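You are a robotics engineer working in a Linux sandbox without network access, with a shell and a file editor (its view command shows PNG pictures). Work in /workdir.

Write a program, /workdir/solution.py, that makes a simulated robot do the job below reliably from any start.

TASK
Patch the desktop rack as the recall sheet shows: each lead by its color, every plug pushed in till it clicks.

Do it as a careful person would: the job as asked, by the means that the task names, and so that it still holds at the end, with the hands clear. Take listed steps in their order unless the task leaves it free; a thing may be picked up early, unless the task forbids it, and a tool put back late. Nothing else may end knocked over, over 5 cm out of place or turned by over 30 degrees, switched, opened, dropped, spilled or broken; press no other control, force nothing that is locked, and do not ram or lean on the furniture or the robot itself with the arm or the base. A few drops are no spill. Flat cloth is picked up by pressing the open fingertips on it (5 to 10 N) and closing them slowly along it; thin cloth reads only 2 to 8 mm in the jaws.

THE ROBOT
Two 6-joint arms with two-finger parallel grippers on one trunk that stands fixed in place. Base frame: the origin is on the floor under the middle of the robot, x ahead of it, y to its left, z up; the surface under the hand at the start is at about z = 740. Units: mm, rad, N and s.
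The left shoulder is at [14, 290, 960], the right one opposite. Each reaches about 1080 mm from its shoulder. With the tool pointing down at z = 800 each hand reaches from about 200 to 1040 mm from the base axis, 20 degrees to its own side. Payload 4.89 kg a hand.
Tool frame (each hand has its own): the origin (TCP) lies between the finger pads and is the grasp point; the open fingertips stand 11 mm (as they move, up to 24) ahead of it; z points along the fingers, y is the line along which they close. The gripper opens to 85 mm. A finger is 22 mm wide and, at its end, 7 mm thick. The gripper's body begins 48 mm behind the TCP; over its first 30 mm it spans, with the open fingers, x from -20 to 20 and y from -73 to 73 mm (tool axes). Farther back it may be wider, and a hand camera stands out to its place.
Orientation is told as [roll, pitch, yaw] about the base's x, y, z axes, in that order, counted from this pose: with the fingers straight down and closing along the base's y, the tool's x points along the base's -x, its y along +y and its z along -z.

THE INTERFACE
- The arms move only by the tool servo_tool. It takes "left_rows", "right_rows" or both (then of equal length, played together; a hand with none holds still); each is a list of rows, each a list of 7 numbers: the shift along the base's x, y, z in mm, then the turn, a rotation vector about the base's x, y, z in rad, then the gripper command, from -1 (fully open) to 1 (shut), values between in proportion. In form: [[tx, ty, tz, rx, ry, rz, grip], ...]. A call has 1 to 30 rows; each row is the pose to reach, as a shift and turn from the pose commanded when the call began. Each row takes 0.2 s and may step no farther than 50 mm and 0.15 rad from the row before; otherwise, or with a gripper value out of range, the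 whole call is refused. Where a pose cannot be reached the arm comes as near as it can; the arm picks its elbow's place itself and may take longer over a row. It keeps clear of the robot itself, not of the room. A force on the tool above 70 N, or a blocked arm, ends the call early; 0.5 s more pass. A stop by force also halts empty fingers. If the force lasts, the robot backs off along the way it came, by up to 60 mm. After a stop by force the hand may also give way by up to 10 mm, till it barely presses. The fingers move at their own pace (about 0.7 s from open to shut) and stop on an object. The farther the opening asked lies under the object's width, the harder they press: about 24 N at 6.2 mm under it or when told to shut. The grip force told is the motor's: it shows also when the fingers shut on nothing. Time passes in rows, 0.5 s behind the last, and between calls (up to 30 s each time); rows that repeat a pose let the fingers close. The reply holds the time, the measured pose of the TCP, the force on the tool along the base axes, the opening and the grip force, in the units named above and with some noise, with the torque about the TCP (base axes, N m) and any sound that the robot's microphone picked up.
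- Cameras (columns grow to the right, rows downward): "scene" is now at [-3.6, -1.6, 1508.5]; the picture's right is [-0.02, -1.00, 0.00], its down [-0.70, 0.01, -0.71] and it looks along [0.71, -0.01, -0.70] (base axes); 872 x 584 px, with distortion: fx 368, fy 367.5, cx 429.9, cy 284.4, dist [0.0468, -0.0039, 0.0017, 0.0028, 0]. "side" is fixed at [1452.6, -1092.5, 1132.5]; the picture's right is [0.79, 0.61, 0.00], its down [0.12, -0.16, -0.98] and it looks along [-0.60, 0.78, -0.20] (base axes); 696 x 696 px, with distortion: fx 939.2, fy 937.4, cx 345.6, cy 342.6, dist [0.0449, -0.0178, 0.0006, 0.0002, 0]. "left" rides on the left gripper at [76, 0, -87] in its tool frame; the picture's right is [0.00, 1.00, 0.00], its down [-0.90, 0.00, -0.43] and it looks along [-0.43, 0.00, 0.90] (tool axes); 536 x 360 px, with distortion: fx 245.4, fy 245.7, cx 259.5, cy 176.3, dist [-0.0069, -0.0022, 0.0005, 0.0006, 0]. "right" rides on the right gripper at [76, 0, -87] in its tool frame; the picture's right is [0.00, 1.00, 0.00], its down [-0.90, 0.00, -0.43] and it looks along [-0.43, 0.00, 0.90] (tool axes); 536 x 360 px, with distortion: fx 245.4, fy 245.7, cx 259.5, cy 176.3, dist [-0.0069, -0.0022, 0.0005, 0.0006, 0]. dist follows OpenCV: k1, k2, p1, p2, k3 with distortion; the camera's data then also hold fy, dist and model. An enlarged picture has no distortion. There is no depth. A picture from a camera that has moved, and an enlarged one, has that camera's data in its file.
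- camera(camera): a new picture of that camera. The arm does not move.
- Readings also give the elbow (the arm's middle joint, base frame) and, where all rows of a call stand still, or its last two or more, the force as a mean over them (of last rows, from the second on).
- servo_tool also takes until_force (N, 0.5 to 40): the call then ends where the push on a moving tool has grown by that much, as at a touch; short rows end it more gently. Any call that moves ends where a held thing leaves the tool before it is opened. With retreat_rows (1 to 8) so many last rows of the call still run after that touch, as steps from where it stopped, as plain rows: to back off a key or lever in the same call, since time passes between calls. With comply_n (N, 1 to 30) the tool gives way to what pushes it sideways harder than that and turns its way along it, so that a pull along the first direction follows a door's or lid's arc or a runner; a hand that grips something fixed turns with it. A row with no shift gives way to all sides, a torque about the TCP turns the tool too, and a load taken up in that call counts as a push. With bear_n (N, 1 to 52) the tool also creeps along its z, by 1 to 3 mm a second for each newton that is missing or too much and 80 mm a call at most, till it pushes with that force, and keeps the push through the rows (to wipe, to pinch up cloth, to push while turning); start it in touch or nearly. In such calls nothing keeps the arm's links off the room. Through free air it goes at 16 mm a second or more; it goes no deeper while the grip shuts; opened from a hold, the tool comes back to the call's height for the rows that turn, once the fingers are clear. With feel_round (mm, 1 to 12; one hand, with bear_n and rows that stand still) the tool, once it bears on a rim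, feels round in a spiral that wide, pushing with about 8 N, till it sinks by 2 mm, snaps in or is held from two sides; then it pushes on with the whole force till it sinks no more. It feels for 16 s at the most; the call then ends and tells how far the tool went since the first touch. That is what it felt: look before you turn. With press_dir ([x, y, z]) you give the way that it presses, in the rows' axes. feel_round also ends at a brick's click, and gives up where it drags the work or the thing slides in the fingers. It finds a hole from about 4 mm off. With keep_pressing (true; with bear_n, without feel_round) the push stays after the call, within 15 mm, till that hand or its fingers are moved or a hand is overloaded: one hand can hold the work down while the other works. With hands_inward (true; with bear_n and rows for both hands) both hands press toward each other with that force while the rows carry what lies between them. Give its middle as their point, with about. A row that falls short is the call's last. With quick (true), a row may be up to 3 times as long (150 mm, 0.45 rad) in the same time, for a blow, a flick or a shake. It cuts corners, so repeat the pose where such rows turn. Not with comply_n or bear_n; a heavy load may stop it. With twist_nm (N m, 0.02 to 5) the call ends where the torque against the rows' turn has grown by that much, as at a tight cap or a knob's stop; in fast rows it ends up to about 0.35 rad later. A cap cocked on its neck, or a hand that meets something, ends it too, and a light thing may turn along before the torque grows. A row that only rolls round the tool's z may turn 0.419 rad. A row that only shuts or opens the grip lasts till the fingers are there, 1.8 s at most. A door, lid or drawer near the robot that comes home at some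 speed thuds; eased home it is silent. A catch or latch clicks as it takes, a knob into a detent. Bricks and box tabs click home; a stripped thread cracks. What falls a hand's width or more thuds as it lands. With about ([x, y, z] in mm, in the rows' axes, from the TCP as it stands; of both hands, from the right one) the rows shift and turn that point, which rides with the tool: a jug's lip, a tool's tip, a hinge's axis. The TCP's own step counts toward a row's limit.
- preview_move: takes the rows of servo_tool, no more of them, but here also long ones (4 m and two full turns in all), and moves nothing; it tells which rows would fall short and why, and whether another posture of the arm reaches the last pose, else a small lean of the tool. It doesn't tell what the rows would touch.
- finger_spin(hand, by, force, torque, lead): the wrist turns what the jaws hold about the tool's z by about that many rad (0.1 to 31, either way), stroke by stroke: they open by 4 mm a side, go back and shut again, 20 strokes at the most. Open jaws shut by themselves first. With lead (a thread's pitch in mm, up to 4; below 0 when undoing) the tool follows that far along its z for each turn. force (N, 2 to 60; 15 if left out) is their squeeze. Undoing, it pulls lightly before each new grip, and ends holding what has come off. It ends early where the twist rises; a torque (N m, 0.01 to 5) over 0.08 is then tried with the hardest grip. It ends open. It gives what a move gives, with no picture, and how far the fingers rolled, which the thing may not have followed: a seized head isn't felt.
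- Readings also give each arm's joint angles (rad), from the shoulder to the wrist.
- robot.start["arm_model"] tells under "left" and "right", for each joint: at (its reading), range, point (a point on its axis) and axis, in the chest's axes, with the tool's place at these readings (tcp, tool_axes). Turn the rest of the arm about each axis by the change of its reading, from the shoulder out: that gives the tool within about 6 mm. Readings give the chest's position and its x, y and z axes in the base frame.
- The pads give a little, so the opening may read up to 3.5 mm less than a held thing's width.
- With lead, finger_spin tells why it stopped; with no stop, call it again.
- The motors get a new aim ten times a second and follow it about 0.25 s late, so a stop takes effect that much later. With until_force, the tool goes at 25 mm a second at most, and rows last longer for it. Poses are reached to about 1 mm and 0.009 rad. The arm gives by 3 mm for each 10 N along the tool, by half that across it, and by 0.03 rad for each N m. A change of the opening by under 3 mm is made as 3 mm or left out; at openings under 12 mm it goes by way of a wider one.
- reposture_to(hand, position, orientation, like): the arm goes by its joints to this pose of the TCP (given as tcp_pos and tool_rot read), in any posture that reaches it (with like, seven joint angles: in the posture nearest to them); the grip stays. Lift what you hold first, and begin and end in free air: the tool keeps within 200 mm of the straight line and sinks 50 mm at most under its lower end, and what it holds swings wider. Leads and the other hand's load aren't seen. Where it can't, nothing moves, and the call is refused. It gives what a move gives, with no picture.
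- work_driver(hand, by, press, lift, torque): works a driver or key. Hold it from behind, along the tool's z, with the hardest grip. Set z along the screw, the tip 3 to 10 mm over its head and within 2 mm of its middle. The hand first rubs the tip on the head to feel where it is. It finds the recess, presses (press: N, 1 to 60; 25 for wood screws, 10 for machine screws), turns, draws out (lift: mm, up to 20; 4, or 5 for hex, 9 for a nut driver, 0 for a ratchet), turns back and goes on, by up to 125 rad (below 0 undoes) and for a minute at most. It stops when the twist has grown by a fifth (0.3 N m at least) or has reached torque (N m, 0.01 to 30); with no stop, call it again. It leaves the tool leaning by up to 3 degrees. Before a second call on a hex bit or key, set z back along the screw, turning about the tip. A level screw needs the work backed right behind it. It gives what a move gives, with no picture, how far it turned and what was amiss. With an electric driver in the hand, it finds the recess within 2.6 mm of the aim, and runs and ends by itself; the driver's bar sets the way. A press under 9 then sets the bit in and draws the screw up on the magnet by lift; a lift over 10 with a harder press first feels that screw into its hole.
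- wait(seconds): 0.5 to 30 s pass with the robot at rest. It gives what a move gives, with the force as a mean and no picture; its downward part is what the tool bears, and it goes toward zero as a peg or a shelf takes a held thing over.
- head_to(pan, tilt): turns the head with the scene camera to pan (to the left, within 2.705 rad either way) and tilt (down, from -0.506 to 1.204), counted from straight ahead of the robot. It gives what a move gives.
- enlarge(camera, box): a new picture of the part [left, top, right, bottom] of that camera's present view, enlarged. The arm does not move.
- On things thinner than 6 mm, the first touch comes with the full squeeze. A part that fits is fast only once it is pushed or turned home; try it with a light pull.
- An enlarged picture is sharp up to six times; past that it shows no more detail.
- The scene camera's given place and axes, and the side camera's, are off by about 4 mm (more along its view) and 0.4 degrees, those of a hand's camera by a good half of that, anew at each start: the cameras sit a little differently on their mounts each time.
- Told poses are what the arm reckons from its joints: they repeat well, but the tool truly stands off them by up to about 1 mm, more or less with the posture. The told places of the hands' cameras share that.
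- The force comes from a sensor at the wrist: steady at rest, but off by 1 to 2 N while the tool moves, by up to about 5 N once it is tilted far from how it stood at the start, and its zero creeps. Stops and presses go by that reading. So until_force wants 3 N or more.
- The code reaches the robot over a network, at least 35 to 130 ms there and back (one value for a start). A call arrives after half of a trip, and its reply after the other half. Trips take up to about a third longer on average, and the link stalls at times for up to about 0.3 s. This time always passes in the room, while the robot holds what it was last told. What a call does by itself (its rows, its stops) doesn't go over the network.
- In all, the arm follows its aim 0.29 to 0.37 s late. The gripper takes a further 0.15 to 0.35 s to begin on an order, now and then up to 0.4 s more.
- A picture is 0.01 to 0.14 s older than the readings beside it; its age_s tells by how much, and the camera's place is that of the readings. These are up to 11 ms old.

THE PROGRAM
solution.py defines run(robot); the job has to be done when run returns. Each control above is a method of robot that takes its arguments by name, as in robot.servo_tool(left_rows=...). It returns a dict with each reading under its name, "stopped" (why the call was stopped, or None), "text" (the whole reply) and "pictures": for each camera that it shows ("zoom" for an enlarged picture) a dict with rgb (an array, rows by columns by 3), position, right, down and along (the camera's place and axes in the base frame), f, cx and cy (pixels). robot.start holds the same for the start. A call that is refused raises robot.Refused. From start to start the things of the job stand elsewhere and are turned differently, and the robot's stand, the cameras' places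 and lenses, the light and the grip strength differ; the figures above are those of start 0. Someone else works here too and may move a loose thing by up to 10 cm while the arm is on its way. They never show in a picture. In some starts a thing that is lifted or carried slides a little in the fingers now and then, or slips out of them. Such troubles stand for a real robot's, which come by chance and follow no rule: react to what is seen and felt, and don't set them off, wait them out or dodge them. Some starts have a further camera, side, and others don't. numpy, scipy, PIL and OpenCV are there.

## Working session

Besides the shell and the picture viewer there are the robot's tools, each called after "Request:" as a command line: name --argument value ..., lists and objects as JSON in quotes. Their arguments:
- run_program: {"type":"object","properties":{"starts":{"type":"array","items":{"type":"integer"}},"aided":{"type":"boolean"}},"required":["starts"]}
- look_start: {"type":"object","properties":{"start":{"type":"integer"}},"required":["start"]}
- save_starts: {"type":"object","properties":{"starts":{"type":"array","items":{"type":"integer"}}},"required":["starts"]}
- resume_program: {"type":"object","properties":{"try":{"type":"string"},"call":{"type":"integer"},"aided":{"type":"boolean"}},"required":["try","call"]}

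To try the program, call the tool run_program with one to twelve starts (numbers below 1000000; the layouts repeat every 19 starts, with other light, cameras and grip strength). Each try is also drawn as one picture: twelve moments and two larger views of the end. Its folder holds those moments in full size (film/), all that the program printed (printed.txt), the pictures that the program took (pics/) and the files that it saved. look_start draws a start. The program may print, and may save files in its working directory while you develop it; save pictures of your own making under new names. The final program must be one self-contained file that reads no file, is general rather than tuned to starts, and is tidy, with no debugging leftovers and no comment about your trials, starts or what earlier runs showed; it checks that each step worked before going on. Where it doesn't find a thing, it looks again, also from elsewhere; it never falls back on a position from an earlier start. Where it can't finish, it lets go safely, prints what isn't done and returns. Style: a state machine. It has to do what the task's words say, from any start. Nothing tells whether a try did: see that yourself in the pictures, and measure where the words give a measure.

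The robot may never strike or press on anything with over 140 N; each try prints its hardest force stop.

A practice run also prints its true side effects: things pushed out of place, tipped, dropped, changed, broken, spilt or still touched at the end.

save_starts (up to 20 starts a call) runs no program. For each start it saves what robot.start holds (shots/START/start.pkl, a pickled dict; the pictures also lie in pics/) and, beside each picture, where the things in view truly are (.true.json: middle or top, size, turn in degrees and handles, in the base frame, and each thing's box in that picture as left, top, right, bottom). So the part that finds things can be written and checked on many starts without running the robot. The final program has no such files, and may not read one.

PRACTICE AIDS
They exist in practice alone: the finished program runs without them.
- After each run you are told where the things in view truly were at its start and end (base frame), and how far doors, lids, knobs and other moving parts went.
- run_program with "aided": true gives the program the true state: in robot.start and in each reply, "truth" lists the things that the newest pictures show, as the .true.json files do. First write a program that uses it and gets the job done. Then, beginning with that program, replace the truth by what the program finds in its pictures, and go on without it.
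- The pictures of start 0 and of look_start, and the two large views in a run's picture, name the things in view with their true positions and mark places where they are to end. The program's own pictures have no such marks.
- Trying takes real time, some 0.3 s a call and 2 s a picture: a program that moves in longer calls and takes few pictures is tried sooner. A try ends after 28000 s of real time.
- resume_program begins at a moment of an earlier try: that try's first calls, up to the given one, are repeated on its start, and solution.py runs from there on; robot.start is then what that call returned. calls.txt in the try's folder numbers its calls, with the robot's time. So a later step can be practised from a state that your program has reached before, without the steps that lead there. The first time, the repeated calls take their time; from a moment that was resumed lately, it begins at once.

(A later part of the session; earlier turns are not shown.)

```bash
cd /workdir && cat src/d_hand.py src/f_plan.py
```

```text
# ---------------------------------------------------------------- one hand

class Setback(Exception):
    """A step did not work out; the job goes on from looking again."""


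class Link:
    """The robot and its latest readings."""

    def __init__(self, robot):
        self.robot = robot
        self.readings = dict(robot.start)
        self.clicks = 0

    def call(self, control, **arguments):
        reply = getattr(self.robot, control)(**arguments)
        self.readings.update(reply)
        self.clicks += bool(re.search(r"heard:.*(snap|click)", reply["text"]))
        return reply


class Hand:
    """An arm with its gripper and its camera."""

    def __init__(self, link, name):
        self.link, self.name, self.side = link, name, SIDE[name]
        self.arm = Kinematics(link.robot.start, name)
        self.opening = 85.0
        self.held = self.partner = None
        self.camera_error = np.zeros(3)
        self.calibrated = False
        self.lens = Picture(link.robot.start["pictures"][name])
        self.mount = Pose(self.pose.to_local(self.lens.camera.p), self.pose.R.T @ self.lens.camera.R)

    @property
    def pose(self):
        turned = Rotation.from_euler("xyz", self.link.readings[f"{self.name}_tool_rot"]).as_matrix()
        return Pose(np.array(self.link.readings[f"{self.name}_tcp_pos"], float), turned @ DOWN)

    @property
    def width(self):
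        return self.link.readings[f"{self.name}_width"]

    @property
    def force(self):
        return np.array(self.link.readings[f"{self.name}_contact_force"], float)

    def play(self, poses, **options):
        """One call through poses that are counted from where the tool stands."""
        start, grip = self.pose, float(np.clip(1 - self.opening / 42.5, -1, 1))
        rows = [[*map(float, pose.p - start.p), *map(float, turn_between(start.R, pose.R)), grip] for pose in poses]
        return self.link.call("servo_tool", **{f"{self.name}_rows": rows}, **options)

    def follow(self, corners, step=30.0, **options):
        """Move through the corners; returns why the move was stopped, or None."""
        poses = list(path_through([self.pose, *corners], step, 0.12))
        while poses:
            start = self.pose
            count = 1
            while (count < min(len(poses), 30)
                   and np.linalg.norm(turn_between(start.R, poses[count].R)) < 2.4):
                count += 1
            lead_in = list(path_through([start, poses[0]], 45.0, 0.14))[:-1]
            count = max(1, min(count, 30 - len(lead_in)))
            stopped = self.play((lead_in + poses[:count])[:30], **options)["stopped"]
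            if stopped:
                return stopped
            poses = poses[count:]
        return None

    def settle(self, target, point=np.zeros(3), within=0.5, tries=3):
        """Correct the pose until the tool's `point` stands where it would at the target."""
        for _ in range(tries):
            miss = target.to_world(point) - self.pose.to_world(point)
            slant = np.linalg.norm(turn_between(self.pose.R, target.R))
            if np.linalg.norm(miss) < within and slant < 0.015:
                return
            self.follow([target if slant >= 0.015 else self.pose.shifted(miss)], step=10.0)

    def shift(self, by, step=10.0, **options):
        return self.follow([self.pose.shifted(by)], step, **options)

    def rest(self):
        """The force on the tool once it stands still."""
        self.play([self.pose] * 2)
        return self.force

    def ease(self, free):
        """Give way until the force is nearly that of the free tool."""
        push = self.pose.R.T @ (self.rest() - free)
        self.shift(self.pose.R @ (push * [0.25, 0.2, 0.3]))

    def open_to(self, opening):
        if opening != self.opening:
            self.opening = opening
            self.play([self.pose] * 4)

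    def grasp(self):
        """Shut the fingers and wait for their squeeze to build up."""
        self.open_to(0.0)
        for _ in range(2):
            if self.link.readings[f"{self.name}_grasp_force"] < 15:
                self.rest()

    def look(self, points=None, bare=False):
        """A picture from this hand's camera, enlarged round the points if any are given.

        Unless it is wanted bare, what the gripper hides is left out."""
        if points is None:
            data = self.link.call("camera", camera=self.name)["pictures"][self.name]
        else:
            box = self.view_from(self.pose).box_round(points)
            data = self.link.call("enlarge", camera=self.name, box=box)["pictures"]["zoom"]
        picture = Picture(data, self.pose.R @ self.camera_error)
        if not bare:
            self.cover_in(picture)
        return picture

    def cover_in(self, picture):
        for part in gripper_parts(round(self.width))[:-1]:
            picture.cover(self.pose.to_world(part))

    def calibrate(self):
        """Find how the camera sits on its mount from where it sees the open fingers."""
        outline = finger_outline(85.0).out_of(self.pose)
        picture, tool = self.look(outline.points, bare=True), self.pose
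        fits = [fit_outline([picture], lambda error, eye: outline.out_of(Pose(-tool.R @ error, np.eye(3))),
                            [3, 3, 3], (4, 2, 1, 0.5, 0.3), np.array(start, float))
                for start in ((0, 0, 0), (3, 0, -3), (-3, 0, 3), (3, 0, 3), (-3, 0, -3))]
        error, share = max(fits, key=lambda fit: fit[1])
        D('calibrate', self.name, error, share)  #D
        if share > 0.6:
            self.camera_error, self.calibrated = self.camera_error + error, True

    def view_from(self, pose):
        """The camera as it would stand with the tool at that pose."""
        self.lens.camera = Pose(pose.to_world(self.mount.p + self.camera_error), pose.R @ self.mount.R)
        return self.lens

    def skin(self, width=None):
        """Points on the gripper and on the plug that it holds, in the tool frame."""
        points = gripper_points(round(self.width if width is None else width))
        if self.held is None:
            return points
        spine = self.held.at(np.arange(-PIN, PLUG_REAR, 6.0))
        return np.vstack([points, spine + PIN_R * Z])


def path_through(corners, step, turn_step):
    for a, b in zip(corners, corners[1:]):
        count = int(np.ceil(max(np.linalg.norm(b.p - a.p) / step,
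                                np.linalg.norm(turn_between(a.R, b.R)) / turn_step, 1)))
        for k in range(1, count + 1):
            yield a.toward(b, k / count)


# ---------------------------------------------------------------- ways through the room

class Body:
    """The room that an arm and its gripper take up at one pose."""

    def __init__(self, hand, pose, width):
        self.centres, self.radii = hand.arm.posture(pose)[2:]
        self.skin = cKDTree(pose.to_world(gripper_points(round(width))))

    def distance(self, other):
        return min((cdist(self.centres, other.centres) - self.radii[:, None] - other.radii).min(),
                   (other.skin.query(self.centres)[0] - self.radii).min(),
                   (self.skin.query(other.centres)[0] - other.radii).min(),
                   self.skin.query(other.skin.data[::2])[0].min())


def within_reach(hand, pose):
    """The pose, leant outward as far as it takes to reach it."""
    outward = unit((pose.p - hand.arm.base) * [1, 1, 0])
    for lean in np.arange(0, 0.85, 0.04):
        leant = Pose(pose.p, turn(lean * np.cross(outward, Z)) @ pose.R)
        if hand.arm.posture(leant)[0] > hand.arm.SPARE_REACH + 4:
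            return leant
    return pose


class Room:
    """The room that a hand has between the things on the desk and the other arm."""

    def __init__(self, hand, desk):
        self.hand, self.desk, self.skin = hand, desk, hand.skin()
        self.other = Body(hand.partner, hand.partner.pose, hand.partner.width)
        reach, twist = hand.arm.posture(hand.pose)[:2]
        self.least_reach = min(hand.arm.SPARE_REACH / 2, reach - 2)
        self.most_twist = max(hand.arm.MAX_TWIST, abs(twist)) + 0.05

    def at(self, pose):
        """How much there is at a pose; below 0 where the pose is out of reach."""
        hand, desk = self.hand, self.desk
        reach, twist, spheres, radii = hand.arm.posture(pose)
        if reach < self.least_reach or abs(twist) > self.most_twist:
            return -100.0
        points = pose.to_world(self.skin)
        return min(desk.rack_distance(points).min(), desk.seated_distance(points), points[:, 2].min() - DESK_Z,
                   desk.sheet_distance(points).min() - 8, (desk.sheet_distance(spheres) - radii).min() - 4,
                   Body(hand, pose, hand.width).distance(self.other) - 8)

    def along(self, corners, enough):
        """The least along a way, counted up to `enough`."""
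        least, last = enough, self.hand.arm.posture(corners[0])[1]
        for pose in path_through(corners, 12.0, 0.1):
            twist = self.hand.arm.posture(pose)[1]
            if abs(twist - last) > 1.0:
                return -100.0
            last = twist
            least = min(least, self.at(pose))
            if least < min(enough, 4.0):
                break
        return least

    def way_to(self, goal, margin=12.0):
        """Corners of a clear way to the goal: straight if that will do, else over the things."""
        hand, start = self.hand, self.hand.pose
        enough = min(margin, self.at(start) - 1, self.at(goal) - 1)
        ways = [[goal]]
        for height in (0, 835, 870, 930, 1000, 1070, 1130):
            height = max(height, start.p[2], goal.p[2])
            up, over = (within_reach(hand, Pose(np.array([*pose.p[:2], height]), pose.R)) for pose in (start, goal))
            level = within_reach(hand, Pose((up.p + over.p) / 2, DOWN))
            bends = [within_reach(hand, Pose(np.array([a.p[0], b.p[1], height]), up.toward(over, 0.5).R))
                     for a, b in ((up, over), (over, up))]
            ways += [[up, over, goal], [up, level, over, goal]] + [[up, bend, over, goal] for bend in bends]
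        rooms = []
        for way in ways if self.at(goal) > 0 else []:
            rooms.append(self.along([start, *way], enough))
            if rooms[-1] >= enough:
                return way
        if max(rooms, default=0.0) < 4.0:
            raise Setback(f"there is no clear way for the {hand.name} arm")
        return ways[int(np.argmax(rooms))]


def travel(hand, desk, goal, step=30.0):
    """Go to the goal by a clear way."""
    for _ in range(3):
        if hand.follow(Room(hand, desk).way_to(goal), step):
            raise Setback(f"the {hand.name} hand was stopped on its way")
        if np.linalg.norm(hand.pose.p - goal.p) < 5:
            return
        D('fell short', hand.name, hand.pose.p, goal.p, hand.force)  #D
    raise Setback(f"the {hand.name} hand did not get where it should")
# ---------------------------------------------------------------- choosing grips

READY_GAP = 34.5
LOOK_HEIGHT = 56.0
CLEARANCE = 7.5
PIN_GRIP, REAR_GRIP = -15.0, 46.0
PRESS_X = 29.0


@dataclass
class Grip:
    """How a hand takes a plug: where it comes to lie in the tool, and the hand's roll about it."""
    hand: Hand
    held: Plug
    roll: float
    cost: float

    @property
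    def along(self):
        """Where on the plug's axis the middle of the fingers is."""
        return -self.held.p[0] / self.held.axis[0]

    @property
    def depth(self):
        """How far the fingertips reach past the plug's axis, at their best corner."""
        return fingertip_z(2 * BARREL_R) - self.held.at(self.along)[2] + 6 * abs(self.held.axis[2])

    @property
    def thickness(self):
        return 2 * (BARREL_R if 0 < self.along < PLUG_REAR else PIN_R)

    @property
    def opening(self):
        return round(2 * (BARREL_R if self.along > 0 else PIN_R) + CLEARANCE)

    def pose(self, plug):
        return holding_pose(plug, self.held, self.roll)

    def away(self, plug):
        """The way by which the hand comes and leaves, square to the plug."""
        back = -self.pose(plug).R[:, 2]
        return unit(back - (back @ plug.axis) * plug.axis)


def held_at(along, tilt, depth, flipped=False):
    """A plug gripped `along` its axis and `depth` above the fingertips; the hand tilts toward its tip."""
    axis = turn(tilt * Y) @ -X
    if flipped:
        axis = axis * [-1, 1, 1]
    return Plug((fingertip_z(2 * BARREL_R) - depth) * Z - along * axis, axis)


def strain(hand, desk, pose, width):
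    """0 for a pose with room and reach to spare, more as they get scarce, infinite without them."""
    reach, twist, spheres, radii = hand.arm.posture(pose)
    shares = [(reach - hand.arm.SPARE_REACH) / 25, (hand.arm.MAX_TWIST - abs(twist)) / 0.2]
    if min(shares) >= 0:
        points = pose.to_world(gripper_points(round(width)))
        shares += [(desk.rack_distance(points).min() - 1) / 5, (desk.seated_distance(points) - 1) / 4,
                   (desk.sheet_distance(points).min() - 10) / 20,
                   ((desk.sheet_distance(spheres) - radii).min() - 8) / 25]
    return np.inf if min(shares) < 0 else 2 * sum(max(0.0, 1 - share) ** 2 for share in shares)


def cheapest(options):
    return min((option for option in options if option and option.cost < np.inf),
               key=lambda option: option.cost, default=None)


def insertion(hand, desk, held, jack, first_gap=READY_GAP, last_gap=0.0):
    """The best roll for pushing a plug held like this into the jack, or None."""
    def rolled(roll):
        ready, home = (holding_pose(desk.jack(jack, gap), held, roll) for gap in (first_gap, last_gap))
        cost = (roll / 0.45) ** 2 + strain(hand, desk, ready, 13)
        return Grip(hand, held, roll, cost if cost == np.inf else cost + strain(hand, desk, home, 20))

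    return cheapest(rolled(-hand.side * roll) for roll in np.radians([0, 8, 15, 21, 27, 33, 39]))


def pick_up(hand, desk, plug, along, tilt, flipped=False):
    """The best roll for taking a lying plug at that place and tilt, or None.

    Next to a tray's rim the hand may stand a little aside."""
    def rolled(roll, aside):
        depth = BARREL_R - 0.5 - 9 * abs(np.sin(tilt)) - 15 * abs(np.sin(roll))
        held = held_at(along, tilt, depth, flipped)
        grip = Grip(hand, Plug(held.p + aside * Y, held.axis), roll, 0.0)
        pose = grip.pose(plug)
        on_rim = np.clip(1 - desk.rim_distance(pose.to_world(footprint(grip.opening))) / 1.5, 0, 2)
        grip.cost = ((tilt / 0.25) ** 2 + (roll / 0.14) ** 2 + abs(aside) / 4 + 4 * on_rim ** 2 + 5 * failures
                     + strain(hand, desk, pose, grip.opening))
        return grip

    middle = plug.at(along)
    failures = sum(np.linalg.norm((middle - place)[:2]) < 8 for place in desk.failed_grips)
    asides = (0, -1.8, 1.8) if desk.rim_distance(middle[None]) < 24 else (0,)
    return cheapest(rolled(roll, aside) for roll in np.radians([0, 5, -5, 9, -9, 12, -12, 15, -15, 18, -18])
                    for aside in asides)


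BARREL_GRIPS = list(itertools.product((18.0, 22.0, 25.0, 28.0, 31.0), np.radians([0, 5, 9, 13, 16])))


def rear_cost(along):
    return ((along - 22) / 9) ** 2


def direct_grip(hand, desk, plug, jack):
    """The best grip with which this hand both takes the plug and pushes it in, or None."""
    options = []
    for along, tilt in BARREL_GRIPS:
        push = insertion(hand, desk, held_at(along, tilt, 4.5), jack)
        grip = push and pick_up(hand, desk, plug, along, tilt)
        if grip:
            grip.cost += push.cost + rear_cost(along)
            options.append(grip)
    return cheapest(options)


def taking_over(hand, desk, jack):
    """The best grip for pushing into the jack, for a hand that is handed the plug, or None."""
    options = []
    for along, tilt in BARREL_GRIPS:
        push = insertion(hand, desk, held_at(along, tilt, 6.5), jack)
        if push:
            push.cost += rear_cost(along) + (tilt / 0.3) ** 2
            options.append(push)
    return cheapest(options)


def from_behind(hands, desk, jack):
    """The best grip behind the barrel, where the fingers cannot slide, on a plug that stands in the jack; or None."""
    options = []
    for hand, tilt in itertools.product(hands.values(), np.radians([0, 7, 14, 20, 26])):
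        push = insertion(hand, desk, held_at(REAR_GRIP, tilt, 6.5), jack, first_gap=18.0)
        if push:
            push.cost += (tilt / 0.3) ** 2
            options.append(push)
    return cheapest(options)


@dataclass
class Press:
    """The pose in which a hand's shut fingers rest on the rack's top."""
    pose: Pose
    cost: float


def holding_down(grip, desk, jack):
    """How the other hand best holds the rack down while this grip pushes into the jack, or None."""
    hand, options = grip.hand.partner, []
    pushing = [Body(grip.hand, grip.pose(desk.jack(jack, gap)).shifted(up * Z), 20)
               for gap, up in ((0, 0), (READY_GAP, 0), (10, 40))]
    places = np.unique(np.clip(JACK_Y[jack] + hand.side * np.arange(110.0, 260.0, 30), -166, 166))
    for y, roll, tilt in itertools.product(places, np.radians([0, 12, 24, 34]), np.radians([0, 12, 24])):
        R = desk.rack.R @ turn(-hand.side * roll * X) @ turn(-tilt * Y) @ DOWN
        corner = FINGER_THICK * np.sin(roll) + FINGER_HALF * np.sin(tilt)
        pose = Pose(desk.rack.to_world([PRESS_X, y, RACK_TOP + corner]) - fingertip_z(0) * R[:, 2], R)
        cost = abs(y - JACK_Y[jack]) / 100 + (roll / 0.4) ** 2 + (tilt / 0.3) ** 2
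        options.append(Press(pose, cost + strain(hand, desk, pose.shifted(15 * Z), 0)))
    best = None
    for option in sorted(options, key=lambda option: option.cost):
        if option.cost < (best.cost if best else np.inf):
            apart = min(Body(hand, option.pose, 0).distance(body) for body in pushing)
            option.cost += 4 * max(0, 1 - (apart - 15) / 35) ** 2 if apart > 15 else np.inf
            best = cheapest([best, option])
    return best


@dataclass
class Meeting:
    """Where one hand, holding the pin, hands the plug to the other."""
    plug: Plug
    giver: Grip
    taker: Grip
    cost: float


def meeting(giver, taker, desk, jack):
    """The best place in front of the rack for a hand-over between these grips, or None."""
    options = []
    for y, gap, roll in itertools.product(np.arange(-180.0, 181.0, 30), (40.0, 25.0), np.radians([40, 52])):
        plug = Plug(desk.rack.to_world([RACK_FRONT + gap, y, JACK_HEIGHT + 70]), desk.rack.R[:, 0])
        grips = [Grip(grip.hand, grip.held, -grip.hand.side * roll, 0.0) for grip in (giver, taker)]
        cost = sum(strain(grip.hand, desk, grip.pose(plug), 26) for grip in grips)
        options.append(Meeting(plug, *grips, cost + ((y - JACK_Y[jack]) / 200) ** 2 + (40 - gap) / 40 + roll / 4))
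    return cheapest(options)


@dataclass
class Plan:
    """The first grip on a lying plug, and the other hand's grip if it is to be handed over."""
    first: Grip
    second: Grip
    cost: float


def plan_for(hands, desk, plug, jack):
    """The best way to bring a lying plug into its jack, or None."""
    options = []
    for hand in hands.values():
        grip = direct_grip(hand, desk, plug, jack)
        options.append(grip and Plan(grip, None, grip.cost))
    if cheapest(options) is None or cheapest(options).cost > 4:
        for hand in hands.values():
            first = cheapest(pick_up(hand, desk, plug, PIN_GRIP, tilt) for tilt in np.radians([0, 6, 12, 18, 24, 30]))
            second = first and taking_over(hand.partner, desk, jack)
            place = second and meeting(first, second, desk, jack)
            options.append(place and Plan(first, second, first.cost + second.cost + place.cost + 3))
    return cheapest(options)


def any_grip(hands, desk, plug):
    """The best grip for merely moving a lying plug, or None."""
    tilts = np.radians([0, 10, -10, 20, -20, 28, -28, 36, -36])
    choices = itertools.product(hands.values(), (12.0, 22.0, 30.0, PIN_GRIP, REAR_GRIP), tilts, (False, True))
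    return cheapest(pick_up(hand, desk, plug, along, tilt, flipped) for hand, along, tilt, flipped in choices)


def resting_place(hands, hand, desk, jack, mate, loose):
    """Where to lay the held plug down so that it stays and can be taken well, or None.

    Beside the rack is best, clear of the `loose` plugs and pointing the way that the stiff cable turns it.
    `mate` is the jack that holds the lead's other end, if one does."""
    here = desk.rack.to_local(hand.held.out_of(hand.pose).p)[1]
    anchor = here if mate is None else JACK_Y[mate]
    options = []
    for x, y, part in itertools.product((30, 70, 110, 135), np.arange(-340.0, 341.0, 20), (1.0, 0.5, 0.0)):
        yaw = part * np.arctan2((anchor - y) / 2, 230 - x)
        plug = Plug(desk.rack.to_world([x, y, LYING_Z - DESK_Z]), turn(yaw * Z) @ desk.rack.R[:, 0])
        spine = plug.at(np.arange(-PIN, PLUG_REAR, 10.0))
        if (mate is None or abs(y - anchor) < CABLE_REACH) and desk.rack_distance(spine).min() > 15:
            shares = [desk.rim_distance(spine) / 22, desk.seated_distance(spine) / 70]
            shares += [segment_distance(spine, other.at(-PIN), other.at(170.0)).min() / 30 for other in loose]
            crowding = sum(max(0.0, 1 - share) for share in shares) + 0.5 * (abs(y) < RACK_END)
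            cost = abs(y - here) / 100 + 1 - part + 8 * crowding
            options.append((cost + strain(hand, desk, holding_pose(plug, hand.held, 0.0), 22), plug))
    for cost, plug in sorted(options, key=lambda option: option[0])[:12]:
        if cost < np.inf and plan_for(hands, desk, plug, jack):
            return plug
    return None
```

```bash
cd /workdir && sed -n 1,310p src/g_job.py
```

```text
# ---------------------------------------------------------------- the job

HIGH = 1130.0
LOOKOUTS = [("right", 740, -40), ("left", 740, 200), ("right", 740, -220), ("left", 620, 40), ("right", 840, -40)]
HOLD_DOWN = 30.0
MAX_MISSES = 2
MAX_ATTEMPTS = 7
MAX_SETBACKS = 25


class State(Enum):
    FIND_RACK = auto()
    READ_SHEET = auto()
    FIND_LEADS = auto()
    CHOOSE = auto()
    FIND_PLUG = auto()
    PICK = auto()
    HAND_OVER = auto()
    LAY_DOWN = auto()
    AIM = auto()
    STEADY = auto()
    INSERT = auto()
    ADVANCE = auto()
    PUSH = auto()
    REGRIP = auto()
    VERIFY = auto()
    RECOVER = auto()
    FINISH = auto()
    DONE = auto()


class Job:
    """The state machine: each state is the method of its name, which returns the next state."""

    def __init__(self, robot):
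        self.link = Link(robot)
        self.hands = {name: Hand(self.link, name) for name in HANDS}
        self.hands["left"].partner, self.hands["right"].partner = self.hands["right"], self.hands["left"]
        self.desk = Desk()
        self.wiring = None
        self.last_seen = {}
        self.phantoms = []
        self.order = []
        self.clicked = set()
        self.attempts = np.zeros(len(JACK_Y), int)
        self.setbacks = self.misses = self.clicks_before = 0
        self.colour = self.jack = self.plug = self.plan = self.grip = None
        self.pressing = self.free = None

    def run(self, state=State.FIND_RACK):
        while state is not State.DONE:
            SNAP(self, state)  #D
            try:
                state = getattr(self, state.name.lower())()
            except (Setback, self.link.robot.Refused) as trouble:
                print(f"{state.name}: {trouble}")
                self.setbacks += 1
                state = State.RECOVER if self.setbacks <= MAX_SETBACKS + 2 else State.FINISH

    # ------------------------------------------------------------ getting to know the desk

    def find_rack(self):
        for hand in self.hands.values():
            self.park(hand)
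        for name, x, y in LOOKOUTS:
            hand = self.hands[name]
            hand.follow([within_reach(hand, Pose(np.array([x, y, HIGH]), DOWN))], step=45.0)
            picture = hand.look()
            rack, match = RACK_BAND.find(picture, np.arange(450.0, 1050.0, 8), np.arange(-350.0, 350.0, 6))
            rack, share = RACK_BAND.fit(picture, rack, (12, 6, 3, 1.5))
            D('rack', RK(rack), match, share)  #D
            whole = picture.shows(picture.project(rack.to_world(RACK_BAND.samples))).mean() > 0.9
            if whole and match > 0.3 and share > 0.5:
                self.desk.rack = rack
                return State.CHOOSE if self.order else State.READ_SHEET
            self.park(hand)
        print("The rack is not to be found.")
        return State.FINISH

    def read_sheet(self):
        rack = self.desk.rack
        for hand, pose in self.sheet_views():
            self.park(hand.partner)
            hand.follow([pose], step=45.0)
            picture = hand.look()
            sheet, match = SHEET_BAND.find(picture, rack.p[0] + np.arange(-260.0, -40.0, 6),
                                           rack.p[1] + np.arange(-150.0, 150.0, 6))
            if match > 0.4:
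                picture = hand.look(sheet.to_world(SHEET_BAND.outline.points))
                sheet, share = SHEET_BAND.fit(picture, sheet, (12, 6, 3, 1.5))
                self.wiring = read_wiring(picture, sheet) if share > 0.5 else None
                D('sheet', RK(sheet), match, share, self.wiring)  #D
            if self.wiring:
                self.desk.sheet = sheet
                return State.FIND_LEADS
        print("The recall sheet cannot be read.")
        return State.FINISH

    def sheet_views(self):
        """Poses above the sheet's top from which a camera, tilted back, sees its face; the best first."""
        expected = self.desk.rack.shifted(-85 * self.desk.rack.R[:, 0])
        dots = expected.to_world(SHEET_DOTS * [1, 1.2, 1])
        normal = expected.carrying(SHEET_BAND.plane).R[:, 2]
        views = []
        for hand, ahead in itertools.product(self.hands.values(), (120, 80, 40, 0, -40)):
            options = []
            for aside, back, roll in itertools.product((0, 70, 140, 210), (0.0, 0.2, 0.4), (0.0, 0.3)):
                place = np.array([expected.p[0] + ahead, expected.p[1] + hand.side * aside, 1085.0])
                pose = Pose(place, turn(-hand.side * roll * X) @ turn(back * Y) @ DOWN)
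                lens = hand.view_from(pose)
                pixels, rays = lens.project(dots), lens.camera.p - dots
                if (hand.arm.posture(pose)[0] > 15 and np.all(pixels > 25)
                        and np.all(pixels < [lens.size[0] - 25, lens.size[1] / 2])):
                    options.append(((rays @ normal / np.linalg.norm(rays, axis=1) ** 2).min(), hand, pose))
            views += sorted(options, key=lambda view: -view[0])[:1]
        return [view[1:] for view in sorted(views, key=lambda view: -view[0])[:5]]

    def find_leads(self):
        """Look beside both ends of the rack. Leads nearer to it go first, so that none is dragged over another."""
        rack = self.desk.rack
        for hand in sorted(self.hands.values(), key=lambda hand: -hand.pose.p[0]):
            place = rack.to_world([20, hand.side * 310, 0])
            _, picture = self.overlook(place)
            picture.cover(self.desk.rack_corners())
            tray = find_tray(picture, self.desk.rack, hand.side)
            self.desk.trays += [tray] if tray else []
            D('tray', tray and (rack.to_local(tray.p), tray.score))  #D
            for colour in LEAD_COLOURS:
                plugs = self.plugs_in(picture, colour, place)
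                if len(plugs) > len(self.last_seen.get(colour, [])):
                    self.last_seen[colour] = plugs
        sides = {colour: rack.to_local(plugs[0].p)[1] for colour, plugs in self.last_seen.items()}
        for colour in sorted(self.wiring, key=lambda colour: abs(sides.get(colour, np.inf))):
            jacks = sorted(self.wiring[colour], key=lambda jack: abs(JACK_Y[jack] - sides.get(colour, 0)))
            self.order += [(colour, jack) for jack in jacks]
        D('order', self.order, RK(self.desk.rack))  #D
        return State.CHOOSE

    # ------------------------------------------------------------ one plug after the other

    def choose(self):
        for self.colour, self.jack in self.order:
            if self.jack not in self.clicked and self.attempts[self.jack] < MAX_ATTEMPTS:
                self.attempts[self.jack] += 1
                self.misses = 0
                return State.REGRIP if self.jack in self.desk.seated else State.FIND_PLUG
        return State.VERIFY

    def find_plug(self):
        """Look where the plug should be, then all round the rack. What has proved false before comes last."""
        rack = self.desk.rack
        before_jack = self.desk.jack(self.jack, 60).p
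        places = [rack.to_world([x, y, 0]) for x, y in ((70, -290), (70, 290), (130, -120), (130, 120), (110, 0),
                                                         (140, -330), (140, 330), (0, -420), (0, 420))]
        seen = [plug.p for plug in self.last_seen.get(self.colour, [])]
        places.sort(key=lambda place: np.linalg.norm(place - (seen or [before_jack])[0]))
        doubtful = []
        for place in [0.7 * place + 0.3 * before_jack for place in seen[:1]] + places:
            plugs = self.plugs_in(self.overlook(place)[1], self.colour, place)
            for plug in plugs:
                plan = self.make_plan(plug)
                doubts = sum(np.linalg.norm(plug.p - phantom) < 20 for phantom in self.phantoms)
                if plan and not doubts:
                    self.last_seen[self.colour] = [plug] + [other for other in plugs if other is not plug]
                    self.plug, self.plan = plug, plan
                    return State.PICK
                doubtful += [(doubts, plug, plan)] if plan else []
        if not doubtful:
            raise Setback(f"no loose {self.colour} plug is to be seen where a hand can take it")
        _, self.plug, self.plan = min(doubtful, key=lambda option: option[0])
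        return State.PICK

    def make_plan(self, plug):
        """How to bring the plug into its jack, or else just to a better place; None if no hand can take it."""
        plan = plan_for(self.hands, self.desk, plug, self.jack)
        if plan is None or plan.first.cost > 9:
            grip = any_grip(self.hands, self.desk, plug)
            if grip and (plan is None or grip.cost + 6 < plan.first.cost):
                plan = Plan(grip, None, np.inf)
        D('plan', PL(plug), *[(g.hand.name, HL(g.held), round(np.degrees(g.roll)), round(float(g.cost), 1)) for g in (plan.first, plan.second) if g] if plan else [], plan and plan.cost)  #D
        return plan

    def pick(self):
        for _ in range(3):
            earlier = self.plan.first
            self.plug = self.look_closely(earlier, self.plug)
            self.plan = self.make_plan(self.plug)
            if self.plan is None:
                raise Setback(f"no hand can take the {self.colour} plug where it lies")
            grip = self.plan.first
            if grip.hand is earlier.hand and grip.held.axis[0] * earlier.held.axis[0] > 0:
                break
        hand, pose, away = grip.hand, grip.pose(self.plug), grip.away(self.plug)
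        self.park(hand.partner)
        hand.open_to(grip.opening)
        travel(hand, self.desk, pose.shifted(13 * away), step=12.0)
        hand.settle(pose.shifted(13 * away), within=0.6)
        free = hand.rest()
        touched = hand.shift(-15.5 * away, step=1.3, until_force=4.0)
        D('down', bool(touched), (hand.pose.p - pose.p), 'tips z', hand.pose.to_world(footprint(20))[:, 2].min(), 'rim', self.desk.rim_distance(hand.pose.to_world(footprint(grip.opening))))  #D
        if touched:
            hand.ease(free)
            hand.shift(0.4 * away)
        self.desk.failed_grips.append(self.plug.at(grip.along))
        self.close_on(grip, self.plug)
        self.desk.failed_grips.pop()
        self.last_seen[self.colour] = self.last_seen[self.colour][1:] or [self.plug]
        if self.lies_under_others(self.plug):
            self.carry_through(hand, [within_reach(hand, hand.pose.shifted(5 * away + back * self.plug.axis))
                                      for back in (0, 35)])
        self.carry_through(hand, [hand.pose.shifted(28 * away)])
        return self.with_plug()

    def lies_under_others(self, plug):
        spine = plug.at(np.array([-PIN, 0.0, BARREL]))
        return abs(self.desk.rack.to_local(plug.p)[1]) < RACK_END - 20 and self.desk.seated_distance(spine) < 50

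    def with_plug(self):
        """What comes next for the plug in the hand."""
        if self.plan.cost == np.inf or self.misses > MAX_MISSES:
            return State.LAY_DOWN
        return State.HAND_OVER if self.plan.second and self.grip.hand is self.plan.first.hand else State.AIM

    def look_closely(self, grip, plug):
        """The lying plug, seen anew from just above it."""
        hand = grip.hand
        self.park(hand.partner)
        end = plug.at(38.0 if grip.held.axis[0] < 0 else -26.0)
        pose = grip.pose(plug)
        over = (end - pose.p) @ plug.axis * plug.axis + 42 * grip.away(plug)
        hand.open_to(grip.opening + 8)
        travel(hand, self.desk, within_reach(hand, pose.shifted(over)))
        picture = hand.look(np.vstack([plug.at(np.array([-42, 54])) + 20 * side for side in (X, -X, Y, -Y)]))
        plugs = self.plugs_in(picture, self.colour, plug.at(16.0), span=22, enough=0.58, guesses=[plug])
        self.desk.trays = [fit_tray(picture, tray) for tray in self.desk.trays]
        if not plugs:
            self.phantoms.append(plug.p)
            raise Setback(f"the {self.colour} plug is not where it was seen")
        return min(plugs, key=lambda found: np.linalg.norm(found.p - plug.p))

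    def close_on(self, grip, plug):
        hand = grip.hand
        hand.grasp()
        D('closed', hand.width, hand.link.readings[hand.name + '_grasp_force'])  #D
        if not grip.thickness - 0.7 < hand.width < grip.opening - CLEARANCE + 2:
            hand.open_to(grip.opening)
            hand.shift(30 * grip.away(plug))
            raise Setback("the jaws did not close on the plug")
        held = plug.into(hand.pose)
        hand.held, self.grip = Plug(held.p * [1, 0, 1], unit(held.axis * [1, 0, 1])), grip

    def hand_over(self):
        giver, taker = self.grip.hand, self.plan.second.hand
        place = meeting(self.grip, self.plan.second, self.desk, self.jack)
        self.carry(giver, place.giver.pose(place.plug))
        grip, plug = place.taker, giver.held.out_of(giver.pose)
        taker.open_to(grip.opening + 8)
        travel(taker, self.desk, within_reach(taker, grip.pose(plug).shifted(45 * grip.away(plug) + 8 * plug.axis)))
        picture = taker.look(plug.at(np.array([-25, 65])))
        giver.cover_in(picture)
        plug, share = fit_plug([picture], self.colour, plug, grip.away(plug), (2, 2, 0.7, 0.05, 0.02), (6, 3, 1.5))
        D('offered', PL(plug), HL(plug.into(giver.pose)), 'was', HL(giver.held), share)  #D
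        if share < 0.5:
            raise Setback("the offered plug is not made out")
        pose, away = grip.pose(plug), grip.away(plug)
        taker.follow([pose.shifted(16 * away)], step=12.0)
        taker.settle(pose.shifted(16 * away), within=0.6)
        if taker.shift(-16 * away, step=3.0, until_force=5.0):
            taker.shift(40 * away)
            raise Setback("the taking hand met something")
        taker.settle(pose, within=0.6)
        self.close_on(grip, plug)
        self.let_go(giver, place.giver.away(plug), 20.0)
        self.park(giver)
        return State.AIM

    def lay_down(self):
        """Lay the plug where it can be taken better."""
        hand = self.grip.hand
        mate = next((jack for jack in self.wiring[self.colour] if jack in self.desk.seated), None)
        loose = [plug for colour, plugs in self.last_seen.items() for plug in plugs
                 if colour not in self.desk.seated.values()]
        plug = resting_place(self.hands, hand, self.desk, self.jack, mate, loose)
        D('put down', plug and PL(plug))  #D
        if plug is not None:
            self.carry(hand, within_reach(hand, holding_pose(plug, hand.held, 0.0).shifted(20 * Z)))
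        self.set_down(hand)
        return State.FIND_RACK if self.misses else State.CHOOSE

    def aim(self):
        """From above the jack, measure the rack and the held plug with the same camera."""
        hand = self.grip.hand
        for _ in range(2):
            grip = insertion(hand, self.desk, hand.held, self.jack, last_gap=12.0) or self.grip
            ready = grip.pose(self.desk.jack(self.jack, READY_GAP + 2))
            self.carry(hand, within_reach(hand, ready.shifted((LOOK_HEIGHT + 10 * self.misses) * Z)))
            before = self.desk.jack(self.jack).p
            self.track_rack(hand.look())
            self.measure_held(hand)
            if np.linalg.norm(self.desk.jack(self.jack).p - before) < 6:
                break
        self.grip = (insertion(hand, self.desk, hand.held, self.jack)
                     or insertion(hand, self.desk, hand.held, self.jack, last_gap=12.0))
        if self.grip is None or self.grip.depth < 1.0:
            self.grip = grip
            return State.LAY_DOWN
        D('insertion roll', np.degrees(self.grip.roll), self.grip.cost)  #D
        return State.STEADY

    def measure_held(self, hand):
```

```bash
cd /workdir && sed -n 310,610p src/g_job.py
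```

```text
    def measure_held(self, hand):
        guess, up = hand.held.out_of(hand.pose), -hand.pose.R[:, 2]
        picture = hand.look(guess.at(np.array([-PIN - 10, PLUG_REAR + 8])), bare=True)
        best, most = None, 0.0
        for slide, pitch in itertools.product((0, -6, 6, -12, 12), (0, -0.2, 0.2)):
            swing = turn(pitch * hand.pose.R[:, 1])
            start = Plug(guess.at(20.0) + (slide - 20) * swing @ guess.axis, swing @ guess.axis)
            plug, share = fit_plug([picture], self.colour, start, up, (3, 0.5, 1.5, 0.015, 0.04), (4, 2, 1))
            if share > most:
                best, most = plug, share
            if most > 0.72:
                break
        D('held', HL(best.into(hand.pose)), 'was', HL(hand.held), most)  #D
        if most < 0.55:
            raise Setback("the plug in the hand is not made out")
        hand.held = best.into(hand.pose)

    def steady(self):
        """Hold the rack down with the other hand, as it slides more easily than a plug goes home."""
        hand, press = self.grip.hand.partner, holding_down(self.grip, self.desk, self.jack)
        if press is None:
            raise Setback("the other hand cannot hold the rack")
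        hand.open_to(0.0)
        travel(hand, self.desk, press.pose.shifted(14 * Z), step=40.0)
        free, self.pressing, self.clicks_before = hand.force, hand, self.link.clicks
        hand.play([hand.pose] * 12, bear_n=HOLD_DOWN, press_dir=[0, 0, -1], keep_pressing=True)
        D('press', self.desk.rack.to_local(press.pose.p), 'at', hand.pose.p - press.pose.p, hand.force - free, press.cost)  #D
        if (hand.force - free)[2] < HOLD_DOWN / 2 or abs(hand.pose.p[2] - press.pose.p[2]) > 7:
            raise Setback("the other hand does not bear on the rack")
        return State.PUSH if self.jack in self.desk.seated else State.INSERT

    def insert(self):
        """Bring the pin into the mouth of the jack, feeling round for it if it meets the rim."""
        hand, out = self.grip.hand, self.desk.rack.R[:, 0]
        ready, tip = self.grip.pose(self.desk.jack(self.jack, READY_GAP)).shifted(-0.7 * Z), hand.held.at(-PIN)
        self.aimed = ready  #D
        ready = ready.shifted(TEST_OFFSET(self))  #D
        self.carry_through(hand, [ready.shifted(25 * Z + out), ready])
        hand.settle(ready, tip)
        self.free = hand.rest()
        hand.shift(-13.5 * out, step=1.5, until_force=8.0)
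        D('probe', *STATUS(self))  #D
        self.check_hold(hand)
        if self.depth() < 6.5:
            hand.play([hand.pose] * 4, bear_n=9.0, feel_round=3.0, press_dir=[*map(float, -out)])
            D('felt', *STATUS(self))  #D
            self.check_hold(hand)
        if self.depth() < 6.5:
            raise Setback(f"the pin has not found jack {self.jack + 1}")
        return State.ADVANCE

    def advance(self):
        """Ease the pin past the jack's first contact, which catches it when it stands askew."""
        hand, out = self.grip.hand, self.desk.rack.R[:, 0]
        nudges, caught = [0.0, -0.9, -0.9, -0.9, 3.6], None
        while self.depth() < (15.5 if caught else 13.5):
            if not nudges:
                raise Setback(f"the pin is caught in the mouth of jack {self.jack + 1}")
            push = hand.rest() - self.free
            centred = hand.pose.shifted(0.25 * (push - (push @ out) * out) + nudges.pop(0) * Z)
            caught = hand.follow([centred.shifted((self.depth() - depth) * out) for depth in (7.0, 17.5)],
                                 step=1.5, until_force=11.0)
            D('advance', bool(caught), 'from', push, *STATUS(self))  #D
            self.check_hold(hand)
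        self.desk.seated[self.jack] = self.colour
        return State.PUSH

    def push(self):
        """Push until the plug clicks, or as far as the hand may, and take both hands away."""
        hand, out = self.grip.hand, self.desk.rack.R[:, 0]
        stroke = -(min(PIN - self.depth(), self.room_ahead(hand)) + 7.0) * out - 0.8 * Z
        for _ in range(4):
            stopped = hand.play([hand.pose.shifted(part * stroke) for part in (0.33, 0.67, 1.0, 1.0, 1.0)])["stopped"]
            D('push', *STATUS(self), 'click', self.link.clicks - self.clicks_before, 'room', self.room_ahead(hand), 'w', hand.width)  #D
            if self.link.clicks > self.clicks_before:
                self.clicked.add(self.jack)
            if self.jack in self.clicked or stopped or (hand.force - self.free) @ out > 24 or not self.room_ahead(hand):
                break
            stroke = -3.0 * out
        hand.ease(self.free)
        self.leave_plug(hand)
        self.lift_off()
        return State.CHOOSE

    def regrip(self):
        """Take a plug that stands in its jack short of home from behind."""
        gap = self.measure_gap(self.colour, self.jack)
        if gap is None:
            del self.desk.seated[self.jack]
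            return State.CHOOSE
        if gap < 0.0 and self.attempts[self.jack] > 2:
            self.clicked.add(self.jack)
            return State.CHOOSE
        desk = self.others_seated()
        grip = from_behind(self.hands, desk, self.jack) or cheapest(
            taking_over(hand, desk, self.jack) for hand in self.hands.values())
        if grip is None:
            raise Setback(f"no hand reaches jack {self.jack + 1}")
        hand, plug = grip.hand, self.desk.jack(self.jack, gap)
        pose, away = grip.pose(plug), grip.away(plug)
        D('regrip', hand.name, HL(grip.held), np.degrees(grip.roll), grip.cost)  #D
        self.park(hand.partner)
        hand.open_to(grip.opening + 3)
        travel(hand, self.desk, within_reach(hand, pose.shifted(25 * away)), step=15.0)
        hand.settle(pose.shifted(16 * away), within=0.6)
        if hand.shift(-16 * away, step=3.0, until_force=5.0):
            hand.shift(30 * away)
            raise Setback("the hand met something beside the plug")
        hand.settle(pose, within=0.6)
        self.free = hand.rest()
        self.close_on(grip, plug)
        return State.STEADY

    def depth(self):
        """How deep the held plug's pin is in the jack."""
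        hand, home = self.grip.hand, self.desk.jack(self.jack)
        return PIN - (hand.held.out_of(hand.pose).p - home.p) @ home.axis

    def room_ahead(self, hand):
        """How far the gripper can go toward the rack before it touches it."""
        points, out = hand.pose.to_world(gripper_points(round(hand.width))), self.desk.rack.R[:, 0]
        return next((way for way in range(40) if self.desk.rack_distance(points - way * out).min() < 0), 40)

    # ------------------------------------------------------------ the end, and trouble

    def verify(self):
        """See that every plug that has clicked is still home."""
        for self.colour, self.jack in sorted(self.order, key=lambda item: item[1]):
            if self.jack in self.clicked:
                gap = self.measure_gap(self.colour, self.jack)
                if gap is None or gap > 2.0:
                    self.clicked.discard(self.jack)
                    return State.CHOOSE
        return State.FINISH

    def recover(self):
        """Come clear of the rack. A plug that is still in the hand is tried again; else look anew."""
        self.misses += 1
        for hand in self.hands.values():
            if hand.width < 3.0:
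                hand.held = None
            elif hand.held is not None:
                (self.leave_plug if self.jack in self.desk.seated else self.back_out)(hand)
        self.lift_off()
        hand = self.grip and self.grip.hand
        if hand and hand.held is not None:
            if self.misses <= MAX_MISSES + 1 and self.setbacks < MAX_SETBACKS:
                self.park(hand.partner)
                return self.with_plug()
            self.set_down(hand)
        return State.FIND_RACK if self.setbacks < MAX_SETBACKS else State.FINISH

    def finish(self):
        missing = [f"{colour} in jack {jack + 1}" for colour, jack in self.order if jack not in self.clicked]
        if missing or not self.order:
            print("Not done:", ", ".join(missing) or "no lead is patched")
        else:
            print("All plugs have clicked in as the sheet shows.")
        for hand in self.hands.values():
            try:
                if hand.held is not None:
                    self.set_down(hand)
                self.park(hand)
            except (Setback, self.link.robot.Refused) as trouble:
                print(f"The {hand.name} hand is not parked: {trouble}")
        return State.DONE

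    # ------------------------------------------------------------ looking

    def overlook(self, place):
        """Look down on a place with the nearer hand; returns the hand and its picture."""
        options = []
        for hand, height, back in itertools.product(self.hands.values(), (900.0, 950.0, 1010.0), (0, 50, 100)):
            pose = within_reach(hand, Pose(np.array([place[0] + 45 - back, place[1], height]), DOWN))
            row = hand.view_from(pose).project([*place[:2], DESK_Z])[1]
            cost = (strain(hand, self.desk, pose, 85) / 4 + (height - 900) / 100 + back / 60 + max(0, 55 - row) / 15
                    + abs(place[1] - hand.arm.base[1]) / 200 - 3 * pose.R[2, 2])
            options.append((cost, hand, pose))
        _, hand, pose = min(options, key=lambda option: option[0])
        self.park(hand.partner)
        hand.opening = 85.0 if self.desk.rack_distance(hand.pose.p) > 120 else hand.opening
        travel(hand, self.desk, pose, step=40.0)
        hand.open_to(85.0)
        if not hand.calibrated:
            hand.calibrate()
        picture = hand.look()
        self.track_rack(picture)
        return hand, picture

    def track_rack(self, picture):
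        """Take the rack's place from a picture, if it shows enough of it."""
        shown = picture.shows(picture.project(self.desk.rack.to_world(RACK_BAND.outline.points))).mean()
        if shown > 0.1:
            rack, share = RACK_BAND.fit(picture, self.desk.rack, (8, 4, 2, 1, 0.7))
            D('track', RK(rack), 'shown', shown, 'share', share)  #D
            if share < 0.6:
                raise Setback("the rack is not where it was")
            self.desk.rack = rack

    def plugs_in(self, picture, colour, place, span=230, enough=0.68, guesses=()):
        """The loose plugs of that colour round a place, those nearer to the rack's middle first."""
        picture.cover(self.desk.rack_corners())
        for jack in self.desk.seated:
            corners = list(itertools.product((0, 58), (-8, 8), (-8, 8)))
            picture.cover(Pose(self.desk.jack(jack).p, self.desk.rack.R).to_world(corners))
        plugs = []
        for guess in [*spot_plugs(picture, colour, place, span)[:4], *guesses]:
            plug, share = fit_plug([picture], colour, guess, Z, (3, 3, 2, 0.1, 0.06), (4, 2, 1))
            if share > 0.5 or span < 50: D('  spot', colour, PL(plug), getattr(guess, 'score', None), share)  #D
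            if share > enough and all(np.linalg.norm(plug.at(16.0) - other.at(16.0)) > 14 for other in plugs):
                level = unit(plug.axis * [1, 1, 0])
                plugs.append(plug if abs(plug.axis[2]) > 0.1 else Plug(plug.at(16.0) - 16 * level, level))
        return sorted(plugs[:2], key=lambda plug: abs(self.desk.rack.to_local(plug.p)[1]))

    def measure_gap(self, colour, jack):
        """How far the plug stands out of the jack, seen from here or else from above; None if there is none."""
        home = self.desk.jack(jack)
        span = home.at(np.array([0, 75]))
        near = [hand for hand in self.hands.values() if np.linalg.norm(hand.pose.p - home.p - 110 * Z) < 110]
        for aside in ([None] if near else []) + [0, -60, 60]:
            hand = near[0] if aside is None else self.overlook(home.p + aside * Y)[0]
            gap = gap_at(hand.look(np.vstack([span + 30 * Y, span - 30 * Y])), self.desk, jack, colour)
            D('gap', jack, gap)  #D
            if gap is not None:
                return gap
        return None

    def others_seated(self):
        return replace(self.desk, seated={jack: paint for jack, paint in self.desk.seated.items() if jack != self.jack})

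    # ------------------------------------------------------------ moving

    def park(self, hand):
        """Out of the way: high up and beside the robot."""
        home = Pose(np.array([560.0, hand.side * 480, HIGH]), DOWN)
        if np.linalg.norm(hand.pose.p - home.p) < 10:
            return
        if self.desk.sheet is None:
            hand.follow([Pose(np.array([*hand.pose.p[:2], HIGH]), hand.pose.R), home], step=45.0)
        else:
            travel(hand, self.desk, home, step=45.0)

    def check_hold(self, hand):
        if hand.width < 3.0:
            self.last_seen[self.colour], hand.held = [hand.held.out_of(hand.pose)], None
            raise Setback("the plug has slipped out of the jaws")

    def carry_through(self, hand, corners):
        stopped = hand.follow(corners, step=10.0, until_force=12.0)
        self.check_hold(hand)
        if stopped:
            raise Setback("the lead or the hand is caught")

    def carry(self, hand, goal):
        """Bring the held plug round the front of the rack, so that its cable stays clear of the corner."""
        rack = self.desk.rack
        ends = [(rack.to_local(hand.held.out_of(pose).p), pose) for pose in (hand.pose, goal)]
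        (beside, rear), (before, front) = sorted(ends, key=lambda end: -abs(end[0][1]))
        if beside[0] < before[0] - 15 and abs(beside[1]) > RACK_END:
            ahead = rear.shifted(rack.R @ [before[0] - beside[0], 0, (before[2] - beside[2]) / 2])
            corner = within_reach(hand, Pose(ahead.p, rear.toward(front, 0.3).R))
            if Room(hand, self.desk).at(corner) > 8:
                self.carry_through(hand, Room(hand, self.desk).way_to(corner))
        self.carry_through(hand, Room(hand, self.desk).way_to(goal, margin=8.0))

    def let_go(self, hand, away, opening):
        hand.open_to(opening)
        hand.held = None
        hand.follow([within_reach(hand, hand.pose.shifted(45 * away))], step=12.0)

    def leave_plug(self, hand):
        plug = self.desk.jack(self.jack)
        self.let_go(hand, unit(self.grip.away(plug) + 0.15 * plug.axis), self.grip.opening)

    def back_out(self, hand):
        """Draw a held plug that touches the rack's face, or is in a jack, clear of it."""
        rack, tip = self.desk.rack, hand.held.out_of(hand.pose).at(-PIN)
        if self.desk.rack_distance(tip) < 4 and rack.to_local(tip)[0] > 0:
            hand.shift((RACK_FRONT + 7 - rack.to_local(tip)[0]) * rack.R[:, 0], step=5.0)

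    def lift_off(self):
        """Take the hand that holds the rack down away."""
        hand, self.pressing = self.pressing, None
        if hand is not None:
            hand.shift(30 * Z)
            self.park(hand)

    def set_down(self, hand):
        """Lower the held plug until it rests, and let go."""
        hand.shift((DESK_Z + 3 - hand.held.out_of(hand.pose).p[2]) * Z, step=2.0, until_force=4.0)
        self.last_seen[self.colour] = [hand.held.out_of(hand.pose)]
        self.let_go(hand, Z, 22.0)


def run(robot):
    Job(robot).run()
```

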